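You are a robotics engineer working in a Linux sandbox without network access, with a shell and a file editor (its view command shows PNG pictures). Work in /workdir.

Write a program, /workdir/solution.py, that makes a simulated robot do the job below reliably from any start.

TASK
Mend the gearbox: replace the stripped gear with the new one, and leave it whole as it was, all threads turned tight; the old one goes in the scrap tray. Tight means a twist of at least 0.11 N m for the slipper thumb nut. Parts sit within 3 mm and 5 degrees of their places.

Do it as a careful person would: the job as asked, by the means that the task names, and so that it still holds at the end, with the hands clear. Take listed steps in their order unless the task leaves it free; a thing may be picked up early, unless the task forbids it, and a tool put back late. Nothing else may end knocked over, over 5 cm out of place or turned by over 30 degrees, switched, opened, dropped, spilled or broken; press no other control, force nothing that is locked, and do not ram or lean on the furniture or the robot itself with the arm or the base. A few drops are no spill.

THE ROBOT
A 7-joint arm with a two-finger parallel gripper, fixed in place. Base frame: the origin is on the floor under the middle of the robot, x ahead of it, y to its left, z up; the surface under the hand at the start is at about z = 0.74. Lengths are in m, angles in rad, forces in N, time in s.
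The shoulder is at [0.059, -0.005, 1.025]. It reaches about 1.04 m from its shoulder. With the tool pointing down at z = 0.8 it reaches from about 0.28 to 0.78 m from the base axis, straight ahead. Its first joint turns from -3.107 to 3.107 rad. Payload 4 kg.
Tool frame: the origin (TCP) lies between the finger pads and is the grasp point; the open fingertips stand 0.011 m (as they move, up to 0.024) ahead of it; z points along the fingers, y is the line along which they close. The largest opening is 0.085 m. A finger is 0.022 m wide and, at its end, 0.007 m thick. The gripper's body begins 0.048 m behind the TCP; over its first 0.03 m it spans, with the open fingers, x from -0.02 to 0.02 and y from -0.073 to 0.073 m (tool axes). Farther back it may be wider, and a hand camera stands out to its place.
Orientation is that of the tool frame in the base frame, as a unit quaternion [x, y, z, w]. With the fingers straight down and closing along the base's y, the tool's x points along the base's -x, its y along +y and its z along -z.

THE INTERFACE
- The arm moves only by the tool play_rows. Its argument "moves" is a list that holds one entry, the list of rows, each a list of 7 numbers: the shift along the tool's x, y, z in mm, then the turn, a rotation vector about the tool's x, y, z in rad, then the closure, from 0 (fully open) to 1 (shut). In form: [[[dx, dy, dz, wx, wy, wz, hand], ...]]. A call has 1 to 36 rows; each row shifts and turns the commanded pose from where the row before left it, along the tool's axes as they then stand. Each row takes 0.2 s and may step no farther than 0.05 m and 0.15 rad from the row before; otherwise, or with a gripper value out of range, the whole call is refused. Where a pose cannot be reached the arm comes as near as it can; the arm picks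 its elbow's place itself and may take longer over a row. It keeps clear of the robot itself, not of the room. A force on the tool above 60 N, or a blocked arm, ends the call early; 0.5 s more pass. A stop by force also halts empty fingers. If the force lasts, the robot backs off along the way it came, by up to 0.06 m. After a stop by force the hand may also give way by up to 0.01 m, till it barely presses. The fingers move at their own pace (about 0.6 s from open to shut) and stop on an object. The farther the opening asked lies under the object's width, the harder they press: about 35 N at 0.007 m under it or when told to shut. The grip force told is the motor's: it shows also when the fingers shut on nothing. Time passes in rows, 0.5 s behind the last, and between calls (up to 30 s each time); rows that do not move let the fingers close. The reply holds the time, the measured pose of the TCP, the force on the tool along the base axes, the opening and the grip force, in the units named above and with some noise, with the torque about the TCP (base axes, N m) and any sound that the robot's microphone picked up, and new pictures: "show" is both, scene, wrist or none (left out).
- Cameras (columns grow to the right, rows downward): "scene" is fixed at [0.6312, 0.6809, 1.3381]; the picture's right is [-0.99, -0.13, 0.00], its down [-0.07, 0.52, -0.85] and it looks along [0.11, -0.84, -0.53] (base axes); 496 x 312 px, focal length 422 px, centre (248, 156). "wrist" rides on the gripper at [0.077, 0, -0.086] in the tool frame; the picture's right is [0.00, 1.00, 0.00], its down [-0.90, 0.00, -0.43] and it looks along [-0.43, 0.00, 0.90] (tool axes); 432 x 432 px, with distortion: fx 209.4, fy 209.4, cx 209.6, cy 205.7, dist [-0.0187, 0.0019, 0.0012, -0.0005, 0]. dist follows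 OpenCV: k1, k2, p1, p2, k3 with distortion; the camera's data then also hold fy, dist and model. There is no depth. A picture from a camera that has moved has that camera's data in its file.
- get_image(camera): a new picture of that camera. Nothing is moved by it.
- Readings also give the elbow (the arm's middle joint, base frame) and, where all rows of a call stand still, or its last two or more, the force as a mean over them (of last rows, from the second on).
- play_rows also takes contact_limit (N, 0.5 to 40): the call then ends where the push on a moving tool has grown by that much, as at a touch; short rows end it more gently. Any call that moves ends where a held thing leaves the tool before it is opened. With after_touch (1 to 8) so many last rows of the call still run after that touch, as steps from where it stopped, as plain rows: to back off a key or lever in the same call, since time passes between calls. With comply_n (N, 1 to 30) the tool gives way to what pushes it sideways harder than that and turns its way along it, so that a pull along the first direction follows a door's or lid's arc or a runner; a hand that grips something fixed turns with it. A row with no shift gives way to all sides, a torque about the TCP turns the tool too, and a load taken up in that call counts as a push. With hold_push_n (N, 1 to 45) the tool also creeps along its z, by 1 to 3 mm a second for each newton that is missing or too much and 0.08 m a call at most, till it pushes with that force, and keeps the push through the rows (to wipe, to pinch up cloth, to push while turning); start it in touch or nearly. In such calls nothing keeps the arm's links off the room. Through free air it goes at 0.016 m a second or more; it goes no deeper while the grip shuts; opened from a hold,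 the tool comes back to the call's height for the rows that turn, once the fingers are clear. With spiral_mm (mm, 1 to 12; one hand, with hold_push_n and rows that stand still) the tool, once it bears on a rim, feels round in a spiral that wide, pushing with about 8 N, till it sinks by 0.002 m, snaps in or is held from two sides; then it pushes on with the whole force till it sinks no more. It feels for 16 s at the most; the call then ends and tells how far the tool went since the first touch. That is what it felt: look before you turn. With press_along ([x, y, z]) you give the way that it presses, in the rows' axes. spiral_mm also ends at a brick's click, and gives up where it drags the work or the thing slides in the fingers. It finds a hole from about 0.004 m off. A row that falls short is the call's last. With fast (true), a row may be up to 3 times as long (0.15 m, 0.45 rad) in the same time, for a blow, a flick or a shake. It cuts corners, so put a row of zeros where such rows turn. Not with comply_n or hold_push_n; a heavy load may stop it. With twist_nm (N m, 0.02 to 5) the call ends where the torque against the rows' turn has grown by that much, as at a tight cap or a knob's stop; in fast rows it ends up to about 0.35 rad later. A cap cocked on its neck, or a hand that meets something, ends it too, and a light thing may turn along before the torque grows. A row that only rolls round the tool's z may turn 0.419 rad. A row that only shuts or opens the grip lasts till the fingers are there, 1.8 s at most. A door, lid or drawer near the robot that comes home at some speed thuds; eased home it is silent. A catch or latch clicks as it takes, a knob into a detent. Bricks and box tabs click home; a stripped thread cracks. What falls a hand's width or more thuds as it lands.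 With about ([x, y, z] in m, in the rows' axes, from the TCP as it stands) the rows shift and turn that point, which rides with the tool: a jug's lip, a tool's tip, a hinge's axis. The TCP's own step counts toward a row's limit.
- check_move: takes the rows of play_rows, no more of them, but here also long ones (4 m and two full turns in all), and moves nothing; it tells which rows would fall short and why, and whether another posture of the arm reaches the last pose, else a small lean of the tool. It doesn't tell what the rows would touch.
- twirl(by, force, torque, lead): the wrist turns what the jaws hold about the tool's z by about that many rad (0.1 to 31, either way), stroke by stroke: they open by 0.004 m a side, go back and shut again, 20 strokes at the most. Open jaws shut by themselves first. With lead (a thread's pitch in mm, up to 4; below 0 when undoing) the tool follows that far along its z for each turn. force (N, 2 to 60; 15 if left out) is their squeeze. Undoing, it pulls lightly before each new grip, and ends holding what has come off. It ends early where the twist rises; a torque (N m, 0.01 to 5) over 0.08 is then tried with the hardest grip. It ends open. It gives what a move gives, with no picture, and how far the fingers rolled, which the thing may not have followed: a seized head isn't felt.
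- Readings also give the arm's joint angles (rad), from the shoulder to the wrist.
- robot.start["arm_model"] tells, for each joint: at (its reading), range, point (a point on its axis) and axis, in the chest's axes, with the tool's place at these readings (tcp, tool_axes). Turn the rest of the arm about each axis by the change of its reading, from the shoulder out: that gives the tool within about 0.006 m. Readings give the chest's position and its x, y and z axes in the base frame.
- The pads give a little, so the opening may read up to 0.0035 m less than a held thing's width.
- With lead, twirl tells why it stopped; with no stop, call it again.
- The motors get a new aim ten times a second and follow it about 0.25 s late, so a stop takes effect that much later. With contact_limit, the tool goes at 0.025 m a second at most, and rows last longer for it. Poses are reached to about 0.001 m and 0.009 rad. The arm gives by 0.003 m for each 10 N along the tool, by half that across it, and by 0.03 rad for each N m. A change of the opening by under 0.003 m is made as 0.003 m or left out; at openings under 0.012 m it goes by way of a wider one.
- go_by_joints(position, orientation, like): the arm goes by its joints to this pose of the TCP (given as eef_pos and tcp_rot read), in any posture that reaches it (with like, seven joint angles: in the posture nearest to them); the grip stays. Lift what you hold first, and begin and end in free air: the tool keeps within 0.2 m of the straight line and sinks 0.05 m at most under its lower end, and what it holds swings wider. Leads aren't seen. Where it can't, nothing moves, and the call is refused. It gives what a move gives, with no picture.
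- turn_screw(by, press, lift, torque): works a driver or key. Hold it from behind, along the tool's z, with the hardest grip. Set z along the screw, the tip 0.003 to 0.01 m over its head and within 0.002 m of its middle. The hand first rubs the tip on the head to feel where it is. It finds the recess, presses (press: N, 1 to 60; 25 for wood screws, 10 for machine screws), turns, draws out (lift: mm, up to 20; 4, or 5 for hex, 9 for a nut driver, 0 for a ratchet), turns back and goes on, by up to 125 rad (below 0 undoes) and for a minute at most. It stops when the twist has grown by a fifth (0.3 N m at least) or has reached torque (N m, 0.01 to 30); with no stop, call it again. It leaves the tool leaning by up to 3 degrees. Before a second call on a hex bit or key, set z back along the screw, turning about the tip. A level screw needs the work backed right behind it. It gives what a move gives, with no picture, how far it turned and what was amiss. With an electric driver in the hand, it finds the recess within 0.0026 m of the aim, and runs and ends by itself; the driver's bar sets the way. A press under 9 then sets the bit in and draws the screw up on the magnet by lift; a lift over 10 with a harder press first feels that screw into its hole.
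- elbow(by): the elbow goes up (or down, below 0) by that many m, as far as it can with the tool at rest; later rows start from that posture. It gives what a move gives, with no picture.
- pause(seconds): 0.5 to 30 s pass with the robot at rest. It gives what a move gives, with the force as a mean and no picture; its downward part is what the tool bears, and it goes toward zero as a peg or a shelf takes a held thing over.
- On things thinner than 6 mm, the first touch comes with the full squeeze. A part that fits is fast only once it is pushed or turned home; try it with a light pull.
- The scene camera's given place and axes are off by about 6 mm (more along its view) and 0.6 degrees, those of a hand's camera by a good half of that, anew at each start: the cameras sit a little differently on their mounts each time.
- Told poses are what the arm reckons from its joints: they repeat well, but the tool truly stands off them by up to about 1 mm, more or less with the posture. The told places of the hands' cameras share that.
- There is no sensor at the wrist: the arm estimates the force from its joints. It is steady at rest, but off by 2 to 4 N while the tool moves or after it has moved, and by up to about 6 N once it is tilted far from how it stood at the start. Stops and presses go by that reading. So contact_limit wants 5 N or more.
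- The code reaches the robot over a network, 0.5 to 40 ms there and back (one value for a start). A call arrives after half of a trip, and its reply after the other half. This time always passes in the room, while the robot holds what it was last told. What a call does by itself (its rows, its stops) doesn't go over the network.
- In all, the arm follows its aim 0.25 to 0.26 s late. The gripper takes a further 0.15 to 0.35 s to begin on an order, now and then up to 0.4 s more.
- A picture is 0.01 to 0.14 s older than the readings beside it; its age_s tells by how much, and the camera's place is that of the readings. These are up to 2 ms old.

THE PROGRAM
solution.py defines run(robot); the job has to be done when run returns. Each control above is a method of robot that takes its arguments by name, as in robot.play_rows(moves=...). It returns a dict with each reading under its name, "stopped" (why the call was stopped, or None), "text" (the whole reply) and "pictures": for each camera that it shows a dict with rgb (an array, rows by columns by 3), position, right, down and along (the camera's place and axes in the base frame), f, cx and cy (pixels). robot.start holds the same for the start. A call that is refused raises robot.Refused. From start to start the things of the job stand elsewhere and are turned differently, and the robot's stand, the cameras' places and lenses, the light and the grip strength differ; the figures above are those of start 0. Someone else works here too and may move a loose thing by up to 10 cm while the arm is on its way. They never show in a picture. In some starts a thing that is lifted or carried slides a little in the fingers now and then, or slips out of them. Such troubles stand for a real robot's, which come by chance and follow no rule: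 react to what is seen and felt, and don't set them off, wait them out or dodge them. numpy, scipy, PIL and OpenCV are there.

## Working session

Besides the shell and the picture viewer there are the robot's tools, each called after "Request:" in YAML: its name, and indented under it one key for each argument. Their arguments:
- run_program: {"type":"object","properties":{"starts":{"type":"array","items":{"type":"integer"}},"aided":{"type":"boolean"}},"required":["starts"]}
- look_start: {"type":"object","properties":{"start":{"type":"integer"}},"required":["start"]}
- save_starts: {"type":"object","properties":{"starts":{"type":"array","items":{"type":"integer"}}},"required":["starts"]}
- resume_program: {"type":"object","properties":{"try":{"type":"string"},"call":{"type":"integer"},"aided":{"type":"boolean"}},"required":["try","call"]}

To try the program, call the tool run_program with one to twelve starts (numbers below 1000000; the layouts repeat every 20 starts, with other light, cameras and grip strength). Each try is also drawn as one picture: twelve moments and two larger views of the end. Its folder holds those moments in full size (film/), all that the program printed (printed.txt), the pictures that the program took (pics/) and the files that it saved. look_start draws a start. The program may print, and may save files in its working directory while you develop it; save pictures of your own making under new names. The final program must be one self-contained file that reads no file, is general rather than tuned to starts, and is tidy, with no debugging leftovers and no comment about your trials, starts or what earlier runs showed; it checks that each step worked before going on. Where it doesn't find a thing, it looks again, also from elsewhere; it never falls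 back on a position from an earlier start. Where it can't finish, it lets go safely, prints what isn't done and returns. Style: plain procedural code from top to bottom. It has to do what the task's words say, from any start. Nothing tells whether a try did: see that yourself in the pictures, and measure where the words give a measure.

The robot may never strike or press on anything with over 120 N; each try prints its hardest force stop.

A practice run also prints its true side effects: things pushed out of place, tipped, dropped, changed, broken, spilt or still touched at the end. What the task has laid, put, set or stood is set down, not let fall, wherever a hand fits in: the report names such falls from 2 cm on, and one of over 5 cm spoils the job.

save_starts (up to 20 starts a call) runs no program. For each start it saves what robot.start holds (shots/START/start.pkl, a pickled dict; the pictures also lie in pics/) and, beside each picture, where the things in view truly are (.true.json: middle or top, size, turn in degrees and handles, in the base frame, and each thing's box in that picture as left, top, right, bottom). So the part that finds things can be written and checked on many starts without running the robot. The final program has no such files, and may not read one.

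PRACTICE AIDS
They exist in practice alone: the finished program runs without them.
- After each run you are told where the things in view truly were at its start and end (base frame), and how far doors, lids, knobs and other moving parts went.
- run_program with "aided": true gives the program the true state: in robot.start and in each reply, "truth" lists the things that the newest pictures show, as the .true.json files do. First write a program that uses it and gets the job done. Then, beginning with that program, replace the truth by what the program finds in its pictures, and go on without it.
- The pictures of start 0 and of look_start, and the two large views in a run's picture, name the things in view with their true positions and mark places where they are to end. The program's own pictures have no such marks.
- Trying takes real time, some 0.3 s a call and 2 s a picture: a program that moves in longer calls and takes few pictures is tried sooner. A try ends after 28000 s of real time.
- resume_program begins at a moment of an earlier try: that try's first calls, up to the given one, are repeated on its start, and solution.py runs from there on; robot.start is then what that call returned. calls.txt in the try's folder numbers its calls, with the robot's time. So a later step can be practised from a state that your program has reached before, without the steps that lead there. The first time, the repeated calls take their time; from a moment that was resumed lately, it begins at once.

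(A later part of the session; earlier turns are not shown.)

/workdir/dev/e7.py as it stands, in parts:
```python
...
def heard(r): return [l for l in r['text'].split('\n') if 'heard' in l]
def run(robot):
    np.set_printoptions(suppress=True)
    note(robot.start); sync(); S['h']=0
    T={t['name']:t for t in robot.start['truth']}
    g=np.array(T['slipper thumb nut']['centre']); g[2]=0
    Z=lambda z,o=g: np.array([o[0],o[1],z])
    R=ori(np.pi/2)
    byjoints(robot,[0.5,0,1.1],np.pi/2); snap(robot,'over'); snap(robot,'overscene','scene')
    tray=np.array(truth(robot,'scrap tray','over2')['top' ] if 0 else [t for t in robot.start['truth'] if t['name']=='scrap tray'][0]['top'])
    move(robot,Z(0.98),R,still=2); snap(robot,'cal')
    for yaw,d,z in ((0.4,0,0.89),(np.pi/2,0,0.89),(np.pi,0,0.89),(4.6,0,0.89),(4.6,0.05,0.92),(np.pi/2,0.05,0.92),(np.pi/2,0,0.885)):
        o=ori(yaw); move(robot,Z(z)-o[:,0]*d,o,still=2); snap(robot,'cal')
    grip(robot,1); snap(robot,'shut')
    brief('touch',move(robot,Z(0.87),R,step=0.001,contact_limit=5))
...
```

Request:
run_program:
  starts: [0,2,3,5,8,10]
  aided: true

```text
start 0: the program ran to its end; ended at 680 s after 239 calls; force stops 0; side effects: none; picture: runs/009_start0/film.png
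truly, at the start (base frame, m): new gear middle [0.725, 0.155, 0.761], turned -90.0 degrees; slipper plate middle [0.74, 0.0, 0.823], turned -90.0 degrees; slipper thumb nut middle [0.74, 0.0, 0.847], turned -90.0 degrees; gear cover middle [0.74, -0.008, 0.828], turned -90.0 degrees; stripped gear middle [0.74, 0.0, 0.815], turned -90.0 degrees; scrap tray top [0.73, -0.185, 0.744], turned -90.0 degrees; scrap tray middle [0.73, -0.185, 0.754], turned -90.0 degrees
truly, at the end (base frame, m): new gear middle [0.74, 0.0, 0.815], turned -90.0 degrees; slipper plate middle [0.74, 0.0, 0.823], turned -90.0 degrees; slipper spring middle [0.74, 0.0, 0.835], turned -90.0 degrees; slipper thumb nut middle [0.74, 0.0, 0.847], turned 54.0 degrees; gear cover middle [0.74, -0.008, 0.828], turned -90.0 degrees; stripped gear middle [0.728, -0.185, 0.747], turned -90.0 degrees; scrap tray top [0.728, -0.185, 0.744], turned -90.0 degrees; scrap tray middle [0.728, -0.185, 0.754], turned -90.0 degrees; leaflet middle [0.993, 0.03, 0.873], turned -107.0 degrees
.8549] e [ 0.3 -0.3  4.9] [-4. -1.  3.] F [-1.2, 0.5, 6.4] T [-0.26, 0.12, 0.04] o 0.0119 g 22.4 
       spring_in slipper spring [0.74, -0.001, 0.835] -90.0 0 rel [ -0.3  -0.7 -19.9]
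       spring_done slipper spring [0.74, 0.0, 0.835] -90.0 0 rel [ -0.3  -0.4 -55.3]
grip t 447.6 p [0.5801, 0.0299, 0.7662] e [ 0.1 -0.1  0.2] [-3.  0.  1.] F [-0.2, 0.1, -0.7] T [-0.07, 0.01, 0.15] o 0.0202 g 34.5 
       nut_gripped slipper thumb nut [0.579, 0.03, 0.745] 85.0 0 rel [ -1.1   0.1 -21.2]
       nut_lifted slipper thumb nut [0.58, 0.03, 0.785] 85.0 0 rel [ -0.4  -0.1 -21.4]
       nut_over slipper thumb nut [0.739, 0.0, 0.865] 85.0 0 rel [ -1.    0.  -20.8]
try t 456.1 p [0.7407, 0.0005, 0.8728] e [0.7 0.5 0. ] [-3.  0.  1.] F [0.6, -0.3, -0.4] T [-0.12, -0.04, 0.16] o 0.0202 g 35.3 ["stopped in row 8: the force on the tool changed by as much as was asked; the commanded pose now lies on the row's line, as far along as the tool got"]
       nut_in slipper thumb nut [0.74, 0.0, 0.852] 85.0 0 rel [ -0.7  -0.5 -20.8]
twirl t 516.2 p [0.7404, -0.0007, 0.8716] e [ 0.4 -0.7 -1.2] [   12.    -0. -1395.] F [0.4, -0.8, -1.2] T [0.06, -0.07, 0.14] o 0.031 g 0.0 ['fingers rolled: 13.963', 'strokes: 5']
twirl t 588.5 p [0.7409, -0.0004, 0.8695] e [ 0.9 -0.4 -3.3] [    8.   -11. -1395.] F [1.1, 0.0, 0.8] T [0.07, 0.17, 0.02] o 0.0302 g 0.1 ['fingers rolled: 15.708', 'strokes: 6']
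twirl t 641.2 p [0.7403, -0.0002, 0.869] e [ 0.3 -0.2 -3.8] [ -6. -17. 677.] F [0.9, 0.4, 0.0] T [-0.12, 0.11, 0.08] o 0.0295 g 0.2 ['fingers rolled: 7.871', 'strokes: 5', 'stopped: the twist at the wrist rose to the torque asked for']
       nut_done slipper thumb nut [0.74, 0.0, 0.847] 54.0 0 rel [  0.1   0.6 -43.3]
grip t 658.0 p [0.5806, 0.1306, 0.8004] e [0.6 0.8 0.4] [ 3. -0.  0.] F [1.0, 0.2, 0.2] T [-0.07, 0.12, 0.12] o 0.0245 g 34.9 
       cover_lifted gear cover [0.579, 0.122, 0.807] -90.0 0 rel [ -1.1  -8.1 -33. ]
       cover_over gear cover [0.74, -0.008, 0.892] -90.0 0 rel [ -0.4  -8.3 -32.9]
seat t 671.8 p [0.7404, 0.0003, 0.8627] e [0.4 0.3 0. ] [ 1. -1.  1.] F [1.5, 2.4, 0.5] T [-0.48, 0.01, 0.19] o 0.0266 g 34.8 ["stopped in row 35: the force on the tool changed by as much as was asked; the commanded pose now lies on the row's line, as far along as the tool got"]
push t 674.4 p [0.7409, 0.0003, 0.8609] e [0. 0. 0.] [0. 0. 0.] F [-9.4, 2.1, 27.8] T [-0.37, 0.41, 0.2] o 0.0266 g 35.3 ['heard: snap']
       cover_done gear cover [0.74, -0.008, 0.828] -90.0 0 rel [ -0.1  -8.2 -62.4]

start 2: the program ran to its end; ended at 673 s after 239 calls; force stops 0; side effects: none; picture: runs/009_start2/film.png
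truly, at the start (base frame, m): new gear middle [0.575, 0.055, 0.761], turned -90.0 degrees; slipper plate middle [0.59, -0.1, 0.823], turned -90.0 degrees; slipper thumb nut middle [0.59, -0.1, 0.847], turned -90.0 degrees; gear cover middle [0.59, -0.108, 0.828], turned -90.0 degrees; stripped gear middle [0.59, -0.1, 0.815], turned -90.0 degrees; scrap tray top [0.58, -0.285, 0.744], turned -90.0 degrees
truly, at the end (base frame, m): new gear middle [0.59, -0.1, 0.815], turned -90.0 degrees; slipper plate middle [0.59, -0.1, 0.823], turned -90.0 degrees; slipper spring middle [0.591, -0.1, 0.835], turned -90.0 degrees; slipper thumb nut middle [0.59, -0.1, 0.847], turned 40.0 degrees; gear cover middle [0.59, -0.108, 0.828], turned -90.0 degrees; stripped gear middle [0.58, -0.285, 0.747], turned -90.0 degrees; scrap tray top [0.579, -0.285, 0.744], turned -90.0 degrees; scrap tray middle [0.579, -0.285, 0.754], turned -90.0 degrees; leaflet middle [0.837, -0.196, 0.873], turned -97.0 degrees
ommanded pose now lies on the row's line, as far along as the tool got"]
       spring_in slipper spring [0.591, -0.1, 0.836] -90.0 0 rel [  0.8  -0.3 -19.1]
       spring_done slipper spring [0.591, -0.1, 0.835] -90.0 0 rel [  1.   -0.3 -55.1]
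grip t 439.0 p [0.431, -0.069, 0.7656] e [ 0.   0.  -0.4] [-3.  0. -3.] F [1.6, -1.7, -0.4] T [0.33, 0.14, -0.03] o 0.02 g 32.6 
       nut_gripped slipper thumb nut [0.431, -0.069, 0.746] 81.0 3 rel [  0.    0.  -19.6]
       nut_lifted slipper thumb nut [0.431, -0.069, 0.787] 80.0 3 rel [  0.2   0.  -19.5]
       nut_over slipper thumb nut [0.59, -0.101, 0.866] 80.0 2 rel [  0.1  -0.6 -19.5]
try t 447.6 p [0.5896, -0.0997, 0.8709] e [-0.4  0.3  0. ] [-3.  0.  0.] F [-0.4, -1.4, 3.0] T [0.24, -0.11, 0.07] o 0.0197 g 32.6 ["stopped in row 8: the force on the tool changed by as much as was asked; the commanded pose now lies on the row's line, as far along as the tool got"]
       nut_in slipper thumb nut [0.59, -0.1, 0.852] 79.0 0 rel [  0.4  -0.3 -18.9]
twirl t 508.9 p [0.5896, -0.1, 0.8702] e [-0.4  0.  -0.7] [    9.   -12. -2097.] F [-0.2, -2.5, 1.4] T [0.41, -0.14, -0.02] o 0.0297 g 0.0 ['fingers rolled: 14.661', 'strokes: 6']
twirl t 580.7 p [0.5897, -0.0999, 0.8688] e [-0.3  0.1 -2.1] [   -9.    -9. -2105.] F [-0.2, -0.3, 0.8] T [0.1, -0.14, -0.08] o 0.0297 g 0.1 ['fingers rolled: 15.708', 'strokes: 6']
twirl t 634.6 p [0.5896, -0.1001, 0.8685] e [-0.4 -0.1 -2.4] [  -4.    4. -173.] F [0.5, -3.0, -0.7] T [0.51, -0.03, -0.03] o 0.0297 g 0.0 ['fingers rolled: 8.151', 'strokes: 5', 'stopped: the twist at the wrist rose to the torque asked for']
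       nut_done slipper thumb nut [0.59, -0.1, 0.847] 40.0 0 rel [ -0.2  -0.1 -42.8]
grip t 651.1 p [0.4296, 0.0316, 0.8002] e [-0.4  0.8  0.2] [-3.  0.  1.] F [-1.0, -0.5, 1.2] T [0.07, -0.4, 0.08] o 0.0243 g 32.8 
       cover_lifted gear cover [0.43, 0.022, 0.807] -90.0 0 rel [  0.   -8.9 -32.7]
       cover_over gear cover [0.59, -0.109, 0.892] -90.0 0 rel [ -0.1  -8.8 -32.9]
seat t 665.1 p [0.5899, -0.0994, 0.8622] e [-0.1  0.6  0. ] [-1.  1.  1.] F [0.5, -1.7, 1.9] T [0.29, 0.1, 0.0] o 0.0267 g 32.2 ["stopped in row 36: the force on the tool changed by as much as was asked; the commanded pose now lies on the row's line, as far along as the tool got"]
push t 667.6 p [0.5898, -0.0991, 0.8566] e [0. 0. 0.] [0. 0. 0.] F [-7.2, 0.0, 25.3] T [0.37, 0.18, 0.11] o 0.0267 g 33.0 ['heard: snap']
       cover_done gear cover [0.59, -0.108, 0.828] -90.0 0 rel [ -0.2  -7.9 -62.3]

start 3: the program ran to its end; ended at 682 s after 239 calls; force stops 0; side effects: none; picture: runs/009_start3/film.png
truly, at the start (base frame, m): new gear middle [0.725, 0.105, 0.761], turned -90.0 degrees; slipper plate middle [0.74, -0.05, 0.823], turned -90.0 degrees; slipper thumb nut middle [0.74, -0.05, 0.847], turned -90.0 degrees; gear cover middle [0.74, -0.058, 0.828], turned -90.0 degrees; stripped gear middle [0.74, -0.05, 0.815], turned -90.0 degrees; scrap tray top [0.73, -0.235, 0.744], turned -90.0 degrees
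truly, at the end (base frame, m): new gear middle [0.74, -0.05, 0.815], turned -90.0 degrees; slipper plate middle [0.74, -0.05, 0.823], turned -90.0 degrees; slipper thumb nut middle [0.74, -0.05, 0.847], turned 55.0 degrees; gear cover middle [0.74, -0.058, 0.828], turned -90.0 degrees; stripped gear middle [0.729, -0.235, 0.747], turned -90.0 degrees; scrap tray middle [0.729, -0.235, 0.754], turned -90.0 degrees; leaflet middle [0.99, 0.05, 0.873], turned -94.0 degrees
ry t 432.3 p [0.7406, -0.0501, 0.8667] e [ 0.6 -0.1 -0.3] [ 1. -1. -3.] F [-0.3, -1.1, -1.2] T [0.21, -0.01, 0.16] o 0.012 g 26.1 
seat t 434.8 p [0.7403, -0.0495, 0.8556] e [0.3 0.5 0. ] [ 3. -0. -3.] F [-0.2, 0.1, 0.7] T [0.07, 0.0, 0.17] o 0.012 g 26.0 ["stopped in row 9: the force on the tool changed by as much as was asked; the commanded pose now lies on the row's line, as far along as the tool got"]
       spring_in slipper spring [0.74, -0.049, 0.835] -90.0 0 rel [ -0.3   0.5 -20.6]
grip t 449.5 p [0.58, -0.0193, 0.7661] e [ 0.  -0.3  0.1] [ 1. -1. -3.] F [-0.8, -1.8, -0.3] T [0.27, -0.03, -0.03] o 0.02 g 44.8 
       nut_lifted slipper thumb nut [0.58, -0.019, 0.786] 87.0 0 rel [  0.    0.1 -20. ]
       nut_over slipper thumb nut [0.74, -0.05, 0.865] 87.0 0 rel [ -0.1  -0.4 -20.7]
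try t 457.9 p [0.7401, -0.0501, 0.8723] e [ 0.1 -0.1  2.3] [ 3. -0. -1.] F [0.0, 0.3, 2.7] T [0.08, 0.03, 0.24] o 0.02 g 45.2 
       nut_in slipper thumb nut [0.74, -0.05, 0.852] 85.0 0 rel [ -0.1   0.1 -20.3]
twirl t 517.5 p [0.7408, -0.0503, 0.8705] e [ 0.8 -0.3  0.5] [   11.     2. -1393.] F [-0.3, 0.8, -0.5] T [-0.05, -0.01, 0.06] o 0.0304 g 0.0 ['fingers rolled: 13.963', 'strokes: 5']
twirl t 589.3 p [0.7399, -0.0501, 0.8687] e [-0.1 -0.1 -1.3] [   -0.    -6. -1389.] F [-0.4, 0.0, 0.1] T [0.19, -0.1, 0.03] o 0.0291 g 0.1 ['fingers rolled: 15.708', 'strokes: 6']
twirl t 643.0 p [0.7398, -0.0501, 0.8684] e [-0.2 -0.1 -1.6] [ -9.  -9. 697.] F [0.8, 0.0, -0.4] T [0.24, 0.14, -0.03] o 0.0291 g 0.1 ['fingers rolled: 7.871', 'strokes: 5', 'stopped: the twist at the wrist rose to the torque asked for']
       nut_done slipper thumb nut [0.74, -0.05, 0.847] 55.0 0 rel [ -0.5   0.1 -42.6]
grip t 659.1 p [0.5801, 0.0796, 0.8001] e [ 0.1 -0.2  0.1] [-0. -3.  3.] F [-0.4, -1.5, 1.1] T [0.33, 0.02, 0.2] o 0.024 g 44.8 
       cover_lifted gear cover [0.58, 0.073, 0.808] -90.0 0 rel [ -0.2  -7.5 -32.5]
       cover_over gear cover [0.74, -0.057, 0.892] -90.0 0 rel [  0.3  -7.3 -32.8]
seat t 673.2 p [0.7403, -0.0496, 0.8624] e [0.3 0.4 0. ] [-0. -3.  3.] F [-0.9, -0.1, 0.4] T [0.05, -0.13, 0.03] o 0.0268 g 44.5 ["stopped in row 36: the force on the tool changed by as much as was asked; the commanded pose now lies on the row's line, as far along as the tool got"]
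push t 675.8 p [0.7401, -0.0501, 0.8609] e [0. 0. 0.] [0. 0. 0.] F [-10.3, 0.6, 28.0] T [0.13, 0.54, 0.02] o 0.0268 g 44.6 ['heard: snap']
       cover_done gear cover [0.74, -0.058, 0.828] -90.0 0 rel [ -0.2  -8.2 -61.6]

start 5: the program ran to its end; ended at 673 s after 239 calls; force stops 0; side effects: none; picture: runs/009_start5/film.png
truly, at the start (base frame, m): new gear middle [0.625, 0.105, 0.761], turned -90.0 degrees; slipper plate middle [0.64, -0.05, 0.823], turned -90.0 degrees; slipper thumb nut middle [0.64, -0.05, 0.847], turned -90.0 degrees; gear cover middle [0.64, -0.058, 0.828], turned -90.0 degrees; stripped gear middle [0.64, -0.05, 0.815], turned -90.0 degrees; scrap tray top [0.63, -0.235, 0.744], turned -90.0 degrees
truly, at the end (base frame, m): new gear middle [0.64, -0.05, 0.815], turned -90.0 degrees; slipper plate middle [0.64, -0.05, 0.823], turned -90.0 degrees; slipper thumb nut middle [0.64, -0.05, 0.847], turned 44.0 degrees; gear cover middle [0.64, -0.058, 0.828], turned -90.0 degrees; stripped gear middle [0.63, -0.235, 0.747], turned -90.0 degrees; scrap tray top [0.629, -0.235, 0.744], turned -90.0 degrees; scrap tray middle [0.629, -0.235, 0.754], turned -90.0 degrees; leaflet middle [0.904, -0.113, 0.873], turned -85.0 degrees
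, 0.05] o 0.012 g 23.8 ["stopped in row 9: the force on the tool changed by as much as was asked; the commanded pose now lies on the row's line, as far along as the tool got"]
       spring_in slipper spring [0.64, -0.049, 0.836] -90.0 0 rel [  0.1   0.9 -19.4]
       spring_done slipper spring [0.64, -0.049, 0.835] -90.0 0 rel [  0.3   1.2 -54.9]
grip t 442.8 p [0.4799, -0.0203, 0.7655] e [-0.1 -0.3 -0.5] [-4.  1.  0.] F [1.3, 0.2, 0.2] T [0.06, 0.27, 0.06] o 0.0192 g 36.6 
       nut_lifted slipper thumb nut [0.48, -0.02, 0.786] 77.0 0 rel [  0.   -0.2 -20.3]
       nut_over slipper thumb nut [0.64, -0.05, 0.865] 77.0 0 rel [  0.    0.4 -20.5]
try t 451.0 p [0.6402, -0.05, 0.872] e [0.2 0.  0. ] [-4.  1.  0.] F [1.1, 0.0, 1.0] T [-0.08, 0.17, -0.04] o 0.0192 g 36.0 ["stopped in row 8: the force on the tool changed by as much as was asked; the commanded pose now lies on the row's line, as far along as the tool got"]
       nut_in slipper thumb nut [0.64, -0.05, 0.852] 77.0 0 rel [ -0.2   0.  -20. ]
twirl t 511.9 p [0.6402, -0.0501, 0.8708] e [ 0.2 -0.1 -1.2] [    6.    -6. -1743.] F [1.3, 0.0, -0.2] T [-0.03, 0.05, 0.07] o 0.0296 g 0.0 ['fingers rolled: 14.312', 'strokes: 6']
twirl t 583.6 p [0.6404, -0.0499, 0.8698] e [ 0.4  0.1 -2.2] [   -0.   -16. -1747.] F [0.0, 0.3, 0.2] T [-0.03, 0.03, -0.1] o 0.0296 g 0.0 ['fingers rolled: 15.708', 'strokes: 6']
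twirl t 635.1 p [0.6395, -0.0496, 0.869] e [-0.5  0.4 -3. ] [-10. -19. 505.] F [0.2, 1.1, -0.1] T [-0.13, 0.12, -0.07] o 0.0296 g 0.0 ['fingers rolled: 7.871', 'strokes: 5', 'stopped: the twist at the wrist rose to the torque asked for']
       nut_done slipper thumb nut [0.64, -0.05, 0.847] 44.0 0 rel [  0.2   0.  -43.4]
grip t 651.7 p [0.4797, 0.0802, 0.7999] e [-0.3  0.4 -0.1] [-1. -1.  3.] F [0.7, 1.4, 1.4] T [-0.13, 0.12, 0.06] o 0.0244 g 36.8 
       cover_lifted gear cover [0.479, 0.072, 0.807] -90.0 0 rel [ -0.3  -7.9 -33.2]
       cover_over gear cover [0.64, -0.058, 0.892] -90.0 0 rel [  0.3  -8.2 -33. ]
seat t 665.3 p [0.6403, -0.0496, 0.862] e [0.3 0.4 0. ] [-1. -1.  3.] F [0.1, 0.6, 1.4] T [-0.09, 0.03, 0.11] o 0.0268 g 37.0 ["stopped in row 35: the force on the tool changed by as much as was asked; the commanded pose now lies on the row's line, as far along as the tool got"]
push t 667.8 p [0.6402, -0.0501, 0.8555] e [0. 0. 0.] [0. 0. 0.] F [-7.6, 0.8, 25.3] T [-0.01, 0.46, 0.16] o 0.0268 g 36.9 ['heard: snap']
       cover_done gear cover [0.64, -0.058, 0.828] -90.0 0 rel [ -0.1  -8.  -62.7]

start 8: the program ran to its end; ended at 676 s after 239 calls; force stops 0; side effects: none; picture: runs/009_start8/film.png
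truly, at the start (base frame, m): new gear middle [0.725, 0.205, 0.761], turned -90.0 degrees; slipper plate middle [0.74, 0.05, 0.823], turned -90.0 degrees; slipper thumb nut middle [0.74, 0.05, 0.847], turned -90.0 degrees; gear cover middle [0.74, 0.042, 0.828], turned -90.0 degrees; stripped gear middle [0.74, 0.05, 0.815], turned -90.0 degrees; scrap tray top [0.635, 0.083, 0.744], turned -84.0 degrees
truly, at the end (base frame, m): new gear middle [0.74, 0.05, 0.815], turned -90.0 degrees; slipper plate middle [0.74, 0.05, 0.823], turned -90.0 degrees; slipper spring middle [0.74, 0.05, 0.835], turned -90.0 degrees; slipper thumb nut middle [0.74, 0.05, 0.847], turned 49.0 degrees; gear cover middle [0.74, 0.042, 0.828], turned -90.0 degrees; stripped gear middle [0.634, 0.083, 0.747], turned -90.0 degrees; scrap tray top [0.634, 0.083, 0.744], turned -85.0 degrees; scrap tray middle [0.634, 0.083, 0.754], turned -85.0 degrees; leaflet middle [0.933, -0.026, 0.873], turned -99.0 degrees
0.4] T [-0.13, -0.17, 0.06] o 0.012 g 23.8 
seat t 429.9 p [0.7401, 0.0503, 0.8552] e [0.1 0.3 5.2] [-1. -4. -1.] F [-2.4, -0.4, 5.5] T [-0.01, -0.15, -0.03] o 0.012 g 23.5 
       spring_in slipper spring [0.74, 0.05, 0.835] -90.0 0 rel [ -0.1  -0.3 -20.2]
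grip t 445.5 p [0.4805, 0.0809, 0.7664] e [-0.5 -0.1  0.4] [-1. -1. -1.] F [0.5, -0.9, 0.1] T [-0.13, -0.1, 0.0] o 0.0199 g 40.0 
       nut_lifted slipper thumb nut [0.481, 0.081, 0.785] 87.0 0 rel [  0.1  -0.1 -20.7]
       nut_over slipper thumb nut [0.74, 0.05, 0.864] 87.0 0 rel [ -0.2  -0.4 -20.9]
try t 454.4 p [0.7401, 0.0501, 0.8725] e [0.1 0.1 0. ] [-3.  0. -1.] F [0.6, 0.0, 0.6] T [-0.24, -0.09, -0.04] o 0.0199 g 39.6 ["stopped in row 8: the force on the tool changed by as much as was asked; the commanded pose now lies on the row's line, as far along as the tool got"]
       nut_in slipper thumb nut [0.74, 0.05, 0.852] 87.0 0 rel [ -0.1  -0.1 -20.5]
twirl t 514.4 p [0.7401, 0.0497, 0.8718] e [ 0.1 -0.3 -0.7] [    5.    -2. -1223.] F [0.3, -0.6, -0.2] T [-0.03, -0.21, 0.01] o 0.0295 g 0.0 ['fingers rolled: 13.788', 'strokes: 5']
twirl t 585.9 p [0.74, 0.0498, 0.8694] e [ 0.  -0.2 -3.1] [   -0.   -12. -1229.] F [-0.6, -0.4, 0.4] T [-0.07, -0.28, -0.07] o 0.0307 g 0.0 ['fingers rolled: 15.708', 'strokes: 6']
twirl t 638.1 p [0.7399, 0.0498, 0.8677] e [-0.1 -0.2 -4.8] [ -1.  -1. 526.] F [0.6, 0.0, -0.7] T [-0.09, -0.16, -0.03] o 0.0305 g 0.1 ['fingers rolled: 8.308', 'strokes: 5', 'stopped: the twist at the wrist rose to the torque asked for']
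       nut_done slipper thumb nut [0.74, 0.05, 0.847] 49.0 0 rel [ -0.3  -0.2 -43.1]
grip t 653.9 p [0.4811, 0.1792, 0.8006] e [ 0.1 -0.6  0.6] [0. 0. 0.] F [-1.3, -0.4, 0.3] T [-0.03, -0.42, 0.0] o 0.0245 g 39.7 
       cover_gripped gear cover [0.481, 0.172, 0.767] -90.0 1 rel [ -0.1  -7.2 -33.6]
       cover_lifted gear cover [0.481, 0.172, 0.807] -90.0 1 rel [ -0.3  -6.8 -33. ]
       cover_over gear cover [0.741, 0.043, 0.892] -90.0 1 rel [  0.7  -6.7 -32.5]
seat t 668.2 p [0.7401, 0.0498, 0.8626] e [ 0.1 -0.2  0. ] [-0. -3.  0.] F [-0.6, -0.4, 0.6] T [0.02, -0.22, -0.02] o 0.0269 g 39.9 ["stopped in row 36: the force on the tool changed by as much as was asked; the commanded pose now lies on the row's line, as far along as the tool got"]
push t 670.7 p [0.74, 0.0492, 0.8572] e [0. 0. 0.] [0. 0. 0.] F [-10.0, -1.1, 25.4] T [0.03, 0.23, 0.05] o 0.0269 g 39.8 ['heard: snap']
       cover_done gear cover [0.74, 0.042, 0.828] -90.0 0 rel [ -0.3  -7.9 -61.8]

start 10: the program ran to its end; ended at 677 s after 239 calls; force stops 0; side effects: none; picture: runs/009_start10/film.png
truly, at the start (base frame, m): new gear middle [0.575, 0.155, 0.761], turned -90.0 degrees; slipper plate middle [0.59, 0.0, 0.823], turned -90.0 degrees; slipper thumb nut middle [0.59, 0.0, 0.847], turned -90.0 degrees; gear cover middle [0.59, -0.008, 0.828], turned -90.0 degrees; stripped gear middle [0.59, 0.0, 0.815], turned -90.0 degrees; scrap tray top [0.58, -0.185, 0.744], turned -90.0 degrees; scrap tray middle [0.58, -0.185, 0.754], turned -90.0 degrees; leaflet middle [0.797, -0.091, 0.873], turned -75.0 degrees
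truly, at the end (base frame, m): new gear middle [0.59, 0.0, 0.815], turned -78.0 degrees; slipper plate middle [0.59, 0.0, 0.823], turned -90.0 degrees; slipper spring middle [0.591, 0.0, 0.835], turned -90.0 degrees; slipper thumb nut middle [0.59, 0.0, 0.847], turned 52.0 degrees; gear cover middle [0.59, -0.008, 0.828], turned -90.0 degrees; stripped gear middle [0.579, -0.186, 0.747], turned -90.0 degrees; scrap tray top [0.579, -0.185, 0.744], turned -90.0 degrees; leaflet middle [0.797, -0.091, 0.873], turned -75.0 degrees; scrap tray middle [0.579, -0.185, 0.754], turned -90.0 degrees
.08] o 0.0121 g 20.5 ["stopped in row 9: the force on the tool changed by as much as was asked; the commanded pose now lies on the row's line, as far along as the tool got"]
       spring_in new gear [0.59, 0.0, 0.815] -78.0 0 rel [ -0.6  -0.4 -40.3]
       spring_in slipper spring [0.591, 0.0, 0.836] -90.0 0 rel [  0.4  -0.4 -19.3]
       spring_done slipper spring [0.591, 0.0, 0.835] -90.0 0 rel [  0.9   0.1 -55.4]
grip t 444.6 p [0.4297, 0.0298, 0.7663] e [-0.3 -0.2  0.3] [-4.  1. -3.] F [-1.5, 0.1, 2.3] T [0.17, -0.38, 0.08] o 0.0201 g 32.9 
       nut_lifted slipper thumb nut [0.43, 0.03, 0.786] 84.0 0 rel [  0.    0.3 -20.5]
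       nut_over slipper thumb nut [0.589, 0.0, 0.864] 84.0 0 rel [ -0.5   0.1 -21.6]
try t 452.9 p [0.59, -0.0002, 0.8728] e [ 0.  -0.2  2.8] [-3.  0. -3.] F [-2.9, 0.6, 5.8] T [-0.04, -0.35, 0.03] o 0.0201 g 32.8 
       nut_in slipper thumb nut [0.59, 0.0, 0.852] 84.0 0 rel [  0.    0.2 -20.8]
twirl t 513.9 p [0.5904, 0.0002, 0.8714] e [0.4 0.2 1.4] [    2.   -15. -1929.] F [-2.0, -0.5, 1.3] T [0.06, -0.34, -0.11] o 0.0304 g 0.1 ['fingers rolled: 14.486', 'strokes: 6']
twirl t 586.1 p [0.5898, 0.0003, 0.8703] e [-0.2  0.3  0.3] [   -3.   -17. -1931.] F [-0.3, 0.0, 1.1] T [0.2, -0.08, -0.23] o 0.0295 g 0.0 ['fingers rolled: 15.708', 'strokes: 6']
twirl t 638.4 p [0.5901, -0.0002, 0.87] e [ 0.1 -0.2  0. ] [-17. -12. 644.] F [-0.3, 0.6, 0.4] T [-0.14, 0.04, 0.03] o 0.0295 g 0.1 ['fingers rolled: 7.418', 'strokes: 5', 'stopped: the twist at the wrist rose to the torque asked for']
       nut_done slipper thumb nut [0.59, 0.0, 0.847] 52.0 0 rel [ -0.1   0.1 -43.1]
grip t 655.4 p [0.4297, 0.1311, 0.8003] e [-0.3  0.3  0.3] [-0. -3. -3.] F [-1.3, 1.5, 2.9] T [0.01, -0.45, 0.04] o 0.0245 g 32.8 
       cover_gripped gear cover [0.429, 0.123, 0.767] -90.0 0 rel [ -0.7  -8.1 -33.3]
       cover_lifted gear cover [0.429, 0.123, 0.807] -90.0 0 rel [ -0.5  -8.3 -33. ]
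       cover_over gear cover [0.59, -0.008, 0.892] -90.0 0 rel [  0.   -8.5 -33.1]
seat t 669.1 p [0.5904, 0.0008, 0.8625] e [0.4 0.8 0. ] [ 1. -1. -3.] F [-1.1, 0.0, 2.4] T [0.11, -0.42, 0.02] o 0.0267 g 33.2 ["stopped in row 36: the force on the tool changed by as much as was asked; the commanded pose now lies on the row's line, as far along as the tool got"]
push t 671.6 p [0.5901, 0.0007, 0.8582] e [0. 0. 0.] [0. 0. 0.] F [-10.0, 0.4, 25.7] T [0.2, 0.0, 0.01] o 0.0267 g 32.8 ['heard: snap']
       cover_done gear cover [0.59, -0.008, 0.828] -90.0 0 rel [  0.   -8.5 -61.8]
```

```bash
cd /workdir; grep -H "MOVED\|LOST\|^spiral\|!!" runs/009*/printed.txt | sed 's/ T \[[^]]*\]//' | cut -c1-420; for d in runs/009*; do echo $d; grep "_up \|_held \|_over \|_lifted \|_off " $d/printed.txt | awk '{printf "%s", $0; print ""}' | sed 's/^ *//; s/\[0\.[^]]*\]//; s/slipper //' | tr '\n' ';' | tr -s ' ' | cut -c1-1300; echo; done
```

```text
runs/009_start0/printed.txt:!!cover t 39.2 p [0.7398, 0.0003, 0.9248] e [-0.2  0.3 -0.2] [ 0.  0. -3.] F [0.3, 0.2, -2.0] o 0.0266 g 34.9 ['heard: pop']
runs/009_start10/printed.txt:!!cover t 39.0 p [0.5899, 0.0, 0.9256] e [-0.1  0.   0.6] [ 3. -0.  0.] F [-0.9, -1.2, -1.6] o 0.0267 g 32.8 ['heard: pop']
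runs/009_start2/printed.txt:!!cover t 37.8 p [0.5898, -0.0998, 0.9252] e [-0.2  0.2  0.2] [-1.  1. -3.] F [-0.2, -1.5, 0.5] o 0.0267 g 32.7 ['heard: pop']
runs/009_start3/printed.txt:!!cover t 39.0 p [0.7402, -0.049, 0.9247] e [ 0.2  1.  -0.3] [0. 0. 0.] F [0.7, -1.1, -0.2] o 0.0268 g 44.7 ['heard: pop']
runs/009_start5/printed.txt:!!cover t 46.9 p [0.6401, -0.0493, 0.9253] e [0.1 0.7 0.3] [-3.  0.  0.] F [1.4, 0.9, -0.9] o 0.0268 g 36.4 ['heard: pop']
runs/009_start8/printed.txt:!!cover t 38.3 p [0.7398, 0.0499, 0.9252] e [-0.2 -0.1  0.2] [-1. -1. -3.] F [1.2, 0.5, -1.5] o 0.0269 g 39.9 ['heard: pop']
runs/009_start0
cover_up gear cover -90.0 0 rel [ -0.8 -8.3 -32.8];cover_held gear cover -90.0 0 rel [ -0.6 -8.4 -32.5];nut_off thumb nut -15.0 1 rel [ -0.8 0.4 -22.1];nut_up thumb nut 86.0 0 rel [ -1.1 0.1 -22.3];nut_held thumb nut 85.0 0 rel [ -1.1 -0.7 -21.9];spring_up spring -90.0 0 rel [ -1. -0.4 -20.1];spring_held spring -90.0 0 rel [ -1.2 0.2 -19.3];plate_up plate -90.0 0 rel [ -1.1 -0.3 -23.6];plate_held plate -90.0 0 rel [ -0.3 0.1 -23.8];old_up stripped gear -90.0 0 rel [ -1.1 0.3 -17.2];old_held stripped gear -90.0 0 rel [ -1. -0.4 -17.6];new_lifted new gear -90.0 1 rel [ -0.8 -0.4 -17.6];new_over new gear -90.0 1 rel [ -0.4 0.5 -17.4];plate_lifted plate -90.0 1 rel [ -1. 0.2 -23. ];plate_over plate -90.0 1 rel [ -1.2 -0.4 -23.3];spring_lifted spring -90.0 0 rel [ -0.5 0.2 -19. ];spring_over spring -90.0 0 rel [ -0.4 0.1 -20. ];nut_lifted thumb nut 85.0 0 rel [ -0.4 -0.1 -21.4];nut_over thumb nut 85.0 0 rel [ -1. 0. -20.8];cover_lifted gear cover -90.0 0 rel [ -1.1 -8.1 -33. ];cover_over gear cover -90.0 0 rel [ -0.4 -8.3 -32.9];

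runs/009_start10
cover_up gear cover -90.0 0 rel [ 0.1 -8. -32.6];cover_held gear cover -90.0 0 rel [ 0.2 -8.2 -33. ];nut_off thumb nut 14.0 1 rel [ 0.7 0.3 -21.2];nut_up thumb nut 85.0 1 rel [ -0.6 -0.3 -20.8];nut_held thumb nut 84.0 1 rel [ 0. 0.3 -21.5];spring_up spring -90.0 0 rel [ 0.1 -1.2 -20.5];spring_held spring -90.0 0 rel [ -0.2 0. -20.3];plate_up plate -90.0 0 rel [ -0.2 0. -23.3];plate_held plate -90.0 0 rel [ 0.1 0. -22.9];old_up stripped gear -90.0 0 rel [ 0.5 -0.5 -17.7];old_held stripped gear -90.0 0 rel [ 0.3 -1. -17.3];new_lifted new gear -78.0 0 rel [ -0.3 -0.6 -16.8];new_over new gear -78.0 0 rel [ -0.1 -0.9 -17. ];plate_lifted plate -90.0 0 rel [ -0.3 0.2 -23.4];plate_over plate -90.0 0 rel [ -0.2 -0.5 -23.1];spring_lifted spring -90.0 0 rel [ -0.7 0.3 -19.3];spring_over spring -90.0 0 rel [ -0.1 -0.2 -20.2];nut_lifted thumb nut 84.0 0 rel [ 0. 0.3 -20.5];nut_over thumb nut 84.0 0 rel [ -0.5 0.1 -21.6];cover_lifted gear cover -90.0 0 rel [ -0.5 -8.3 -33. ];cover_over gear cover -90.0 0 rel [ 0. -8.5 -33.1];

runs/009_start2
cover_up gear cover -90.0 0 rel [ 0.2 -8.2 -33.2];cover_held gear cover -90.0 0 rel [ 0.1 -7.8 -33.2];nut_off thumb nut -8.0 0 rel [ 0.7 0. -21.7];nut_up thumb nut 82.0 1 rel [ 0.4 0. -21.6];nut_held thumb nut 82.0 1 rel [ 0.4 0. -21.9];spring_up spring -90.0 0 rel [ 0.1 -0.2 -20. ];spring_held spring -90.0 0 rel [ 0.8 -0.3 -19.9];plate_up plate -90.0 0 rel [ -0.3 0.1 -23.1];plate_held plate -90.0 0 rel [ 0. 0.5 -23.1];old_up stripped gear -90.0 1 rel [ 0.2 0.1 -17.1];old_held stripped gear -90.0 1 rel [ 0.4 -0.2 -17.2];new_lifted new gear -90.0 1 rel [ -0.1 -0.2 -18.9];new_over new gear -90.0 1 rel [ 0.5 0. -18.3];plate_lifted plate -90.0 1 rel [ 0.2 -0.3 -23.3];plate_over plate -90.0 1 rel [ 0.1 0.4 -22.6];spring_lifted spring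 -90.0 0 rel [ 0.6 -0.1 -20.3];spring_over spring -90.0 0 rel [ 0. -0.2 -19.7];nut_lifted thumb nut 80.0 3 rel [ 0.2 0. -19.5];nut_over thumb nut 80.0 2 rel [ 0.1 -0.6 -19.5];cover_lifted gear cover -90.0 0 rel [ 0. -8.9 -32.7];cover_over gear cover -90.0 0 rel [ -0.1 -8.8 -32.9];

runs/009_start3
cover_up gear cover -90.0 0 rel [ -0.2 -9. -32.7];cover_held gear cover -90.0 0 rel [ -0.1 -8.6 -31.9];nut_off thumb nut -23.0 0 rel [ -0.3 0.1 -20.5];nut_up thumb nut 87.0 0 rel [ 0.1 -0.2 -20.5];nut_held thumb nut 87.0 0 rel [ -0.4 0. -20.2];spring_up spring -90.0 0 rel [ -0.1 -0.1 -19.8];spring_held spring -90.0 0 rel [ 0.4 0.1 -19.4];plate_up plate -90.0 0 rel [ -0.1 -0.2 -23. ];plate_held plate -90.0 0 rel [ -0.2 0.3 -22.9];old_up stripped gear -90.0 1 rel [ 0.4 0.2 -18.3];old_held stripped gear -90.0 1 rel [ -0.5 0.2 -18.6];new_lifted new gear -90.0 1 rel [ -0.1 -0.4 -17.8];new_over new gear -90.0 1 rel [ -0.1 -0.6 -17.7];plate_lifted plate -90.0 0 rel [ -0.1 -0.1 -23.2];plate_over plate -90.0 0 rel [ 0.2 -0.1 -22.9];spring_lifted spring -90.0 0 rel [ -0.3 0.8 -19.9];spring_over spring -90.0 0 rel [ 0. 0.7 -19.4];nut_lifted thumb nut 87.0 0 rel [ 0. 0.1 -20. ];nut_over thumb nut 87.0 0 rel [ -0.1 -0.4 -20.7];cover_lifted gear cover -90.0 0 rel [ -0.2 -7.5 -32.5];cover_over gear cover -90.0 0 rel [ 0.3 -7.3 -32.8];

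runs/009_start5
cover_up gear cover -90.0 0 rel [ -0.1 -7.7 -32.3];cover_held gear cover -90.0 0 rel [ 0.3 -7.5 -33.2];nut_off thumb nut -11.0 1 rel [ -0.5 0.5 -21.4];nut_up thumb nut 77.0 1 rel [ 0.3 -0.3 -19.4];nut_held thumb nut 77.0 1 rel [ -0.3 0. -19.6];spring_up spring -90.0 0 rel [ 0.3 -0.1 -19.9];spring_held spring -90.0 0 rel [ 0.2 -0.2 -19.3];plate_up plate -90.0 0 rel [ -0.2 0. -23.4];plate_held plate -90.0 0 rel [ 0.4 0.1 -23.4];old_up stripped gear -90.0 1 rel [ 0.4 -0.2 -17.2];old_held stripped gear -90.0 1 rel [ 0.1 -0.6 -17.2];new_lifted new gear -90.0 1 rel [ 0.3 -0.5 -18.6];new_over new gear -90.0 1 rel [ -0.3 -0.4 -18.3];plate_lifted plate -90.0 0 rel [ -0.3 0. -23.4];plate_over plate -90.0 0 rel [ 0.2 -0.4 -23.1];spring_lifted spring -90.0 0 rel [ 0. 0.6 -20.1];spring_over spring -90.0 0 rel [ 0.2 0.8 -20. ];nut_lifted thumb nut 77.0 0 rel [ 0. -0.2 -20.3];nut_over thumb nut 77.0 0 rel [ 0. 0.4 -20.5];cover_lifted gear cover -90.0 0 rel [ -0.3 -7.9 -33.2];cover_over gear cover -90.0 0 rel [ 0.3 -8.2 -33. ];

runs/009_start8
cover_up gear cover -90.0 0 rel [ 0.2 -7.9 -33.2];cover_held gear cover -90.0 0 rel [ 0.4 -7.6 -33. ];nut_off thumb nut -13.0 0 rel [ -0.3 -0.1 -22. ];nut_up thumb nut 87.0 1 rel [ 0.1 0.2 -22. ];nut_held thumb nut 87.0 1 rel [ -0.3 0. -22.1];spring_up spring -90.0 0 rel [ 0. -0.3 -20.3];spring_held spring -90.0 0 rel [ 0.1 -0.7 -19.2];plate_up plate -90.0 0 rel [ -0.1 0.3 -23.1];plate_held plate -90.0 0 rel [ 0.3 -0.5 -23.8];old_up stripped gear -90.0 0 rel [ 0.2 0.6 -17.7];old_held stripped gear -90.0 0 rel [ 0.2 -0.1 -16.9];new_lifted new gear -90.0 1 rel [ 0.1 0.4 -17.3];new_over new gear -90.0 1 rel [ 0.3 -0.4 -17.5];plate_lifted plate -90.0 1 rel [ -0.2 0.2 -24.1];plate_over plate -90.0 1 rel [ 0. 0.3 -24. ];spring_lifted spring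 -90.0 0 rel [ -0.1 -1.1 -19.6];spring_over spring -90.0 0 rel [ 0.4 -0.9 -19.6];nut_lifted thumb nut 87.0 0 rel [ 0.1 -0.1 -20.7];nut_over thumb nut 87.0 0 rel [ -0.2 -0.4 -20.9];cover_lifted gear cover -90.0 1 rel [ -0.3 -6.8 -33. ];cover_over gear cover -90.0 1 rel [ 0.7 -6.7 -32.5];
```

```bash
cd /workdir; grep -n "new gear" runs/009_start10/printed.txt; python3 - <<'EOF'
s=open('dev/e7.py').read()
s=s.replace("def run(robot):","def run(robot):\n    import sys\n    sys.stdout=open('log.txt','w',buffering=1)\n    try: job(robot)\n    except SystemExit: pass\ndef job(robot):")
open('dev/e7.py','w').write(s)
EOF
cat dev/lib0.py dev/e7.py > solution.py
```

```text
1:       over new gear [0.575, 0.155, 0.761] -90.0 0 rel [  75.   154.5 -339.5]
43:       new_gripped new gear [0.575, 0.155, 0.761] -90.0 1 rel [ -0.3  -0.5 -18.2]
44:       new_lifted new gear [0.575, 0.155, 0.803] -78.0 0 rel [ -0.3  -0.6 -16.8]
45:       new_over new gear [0.59, -0.001, 0.865] -78.0 0 rel [ -0.1  -0.9 -17. ]
48:       new_in new gear [0.59, -0.001, 0.815] -78.0 0 rel [ -0.3  -1.3 -16.8]
61:       spring_in new gear [0.59, 0.0, 0.815] -78.0 0 rel [ -0.6  -0.4 -40.3]
```

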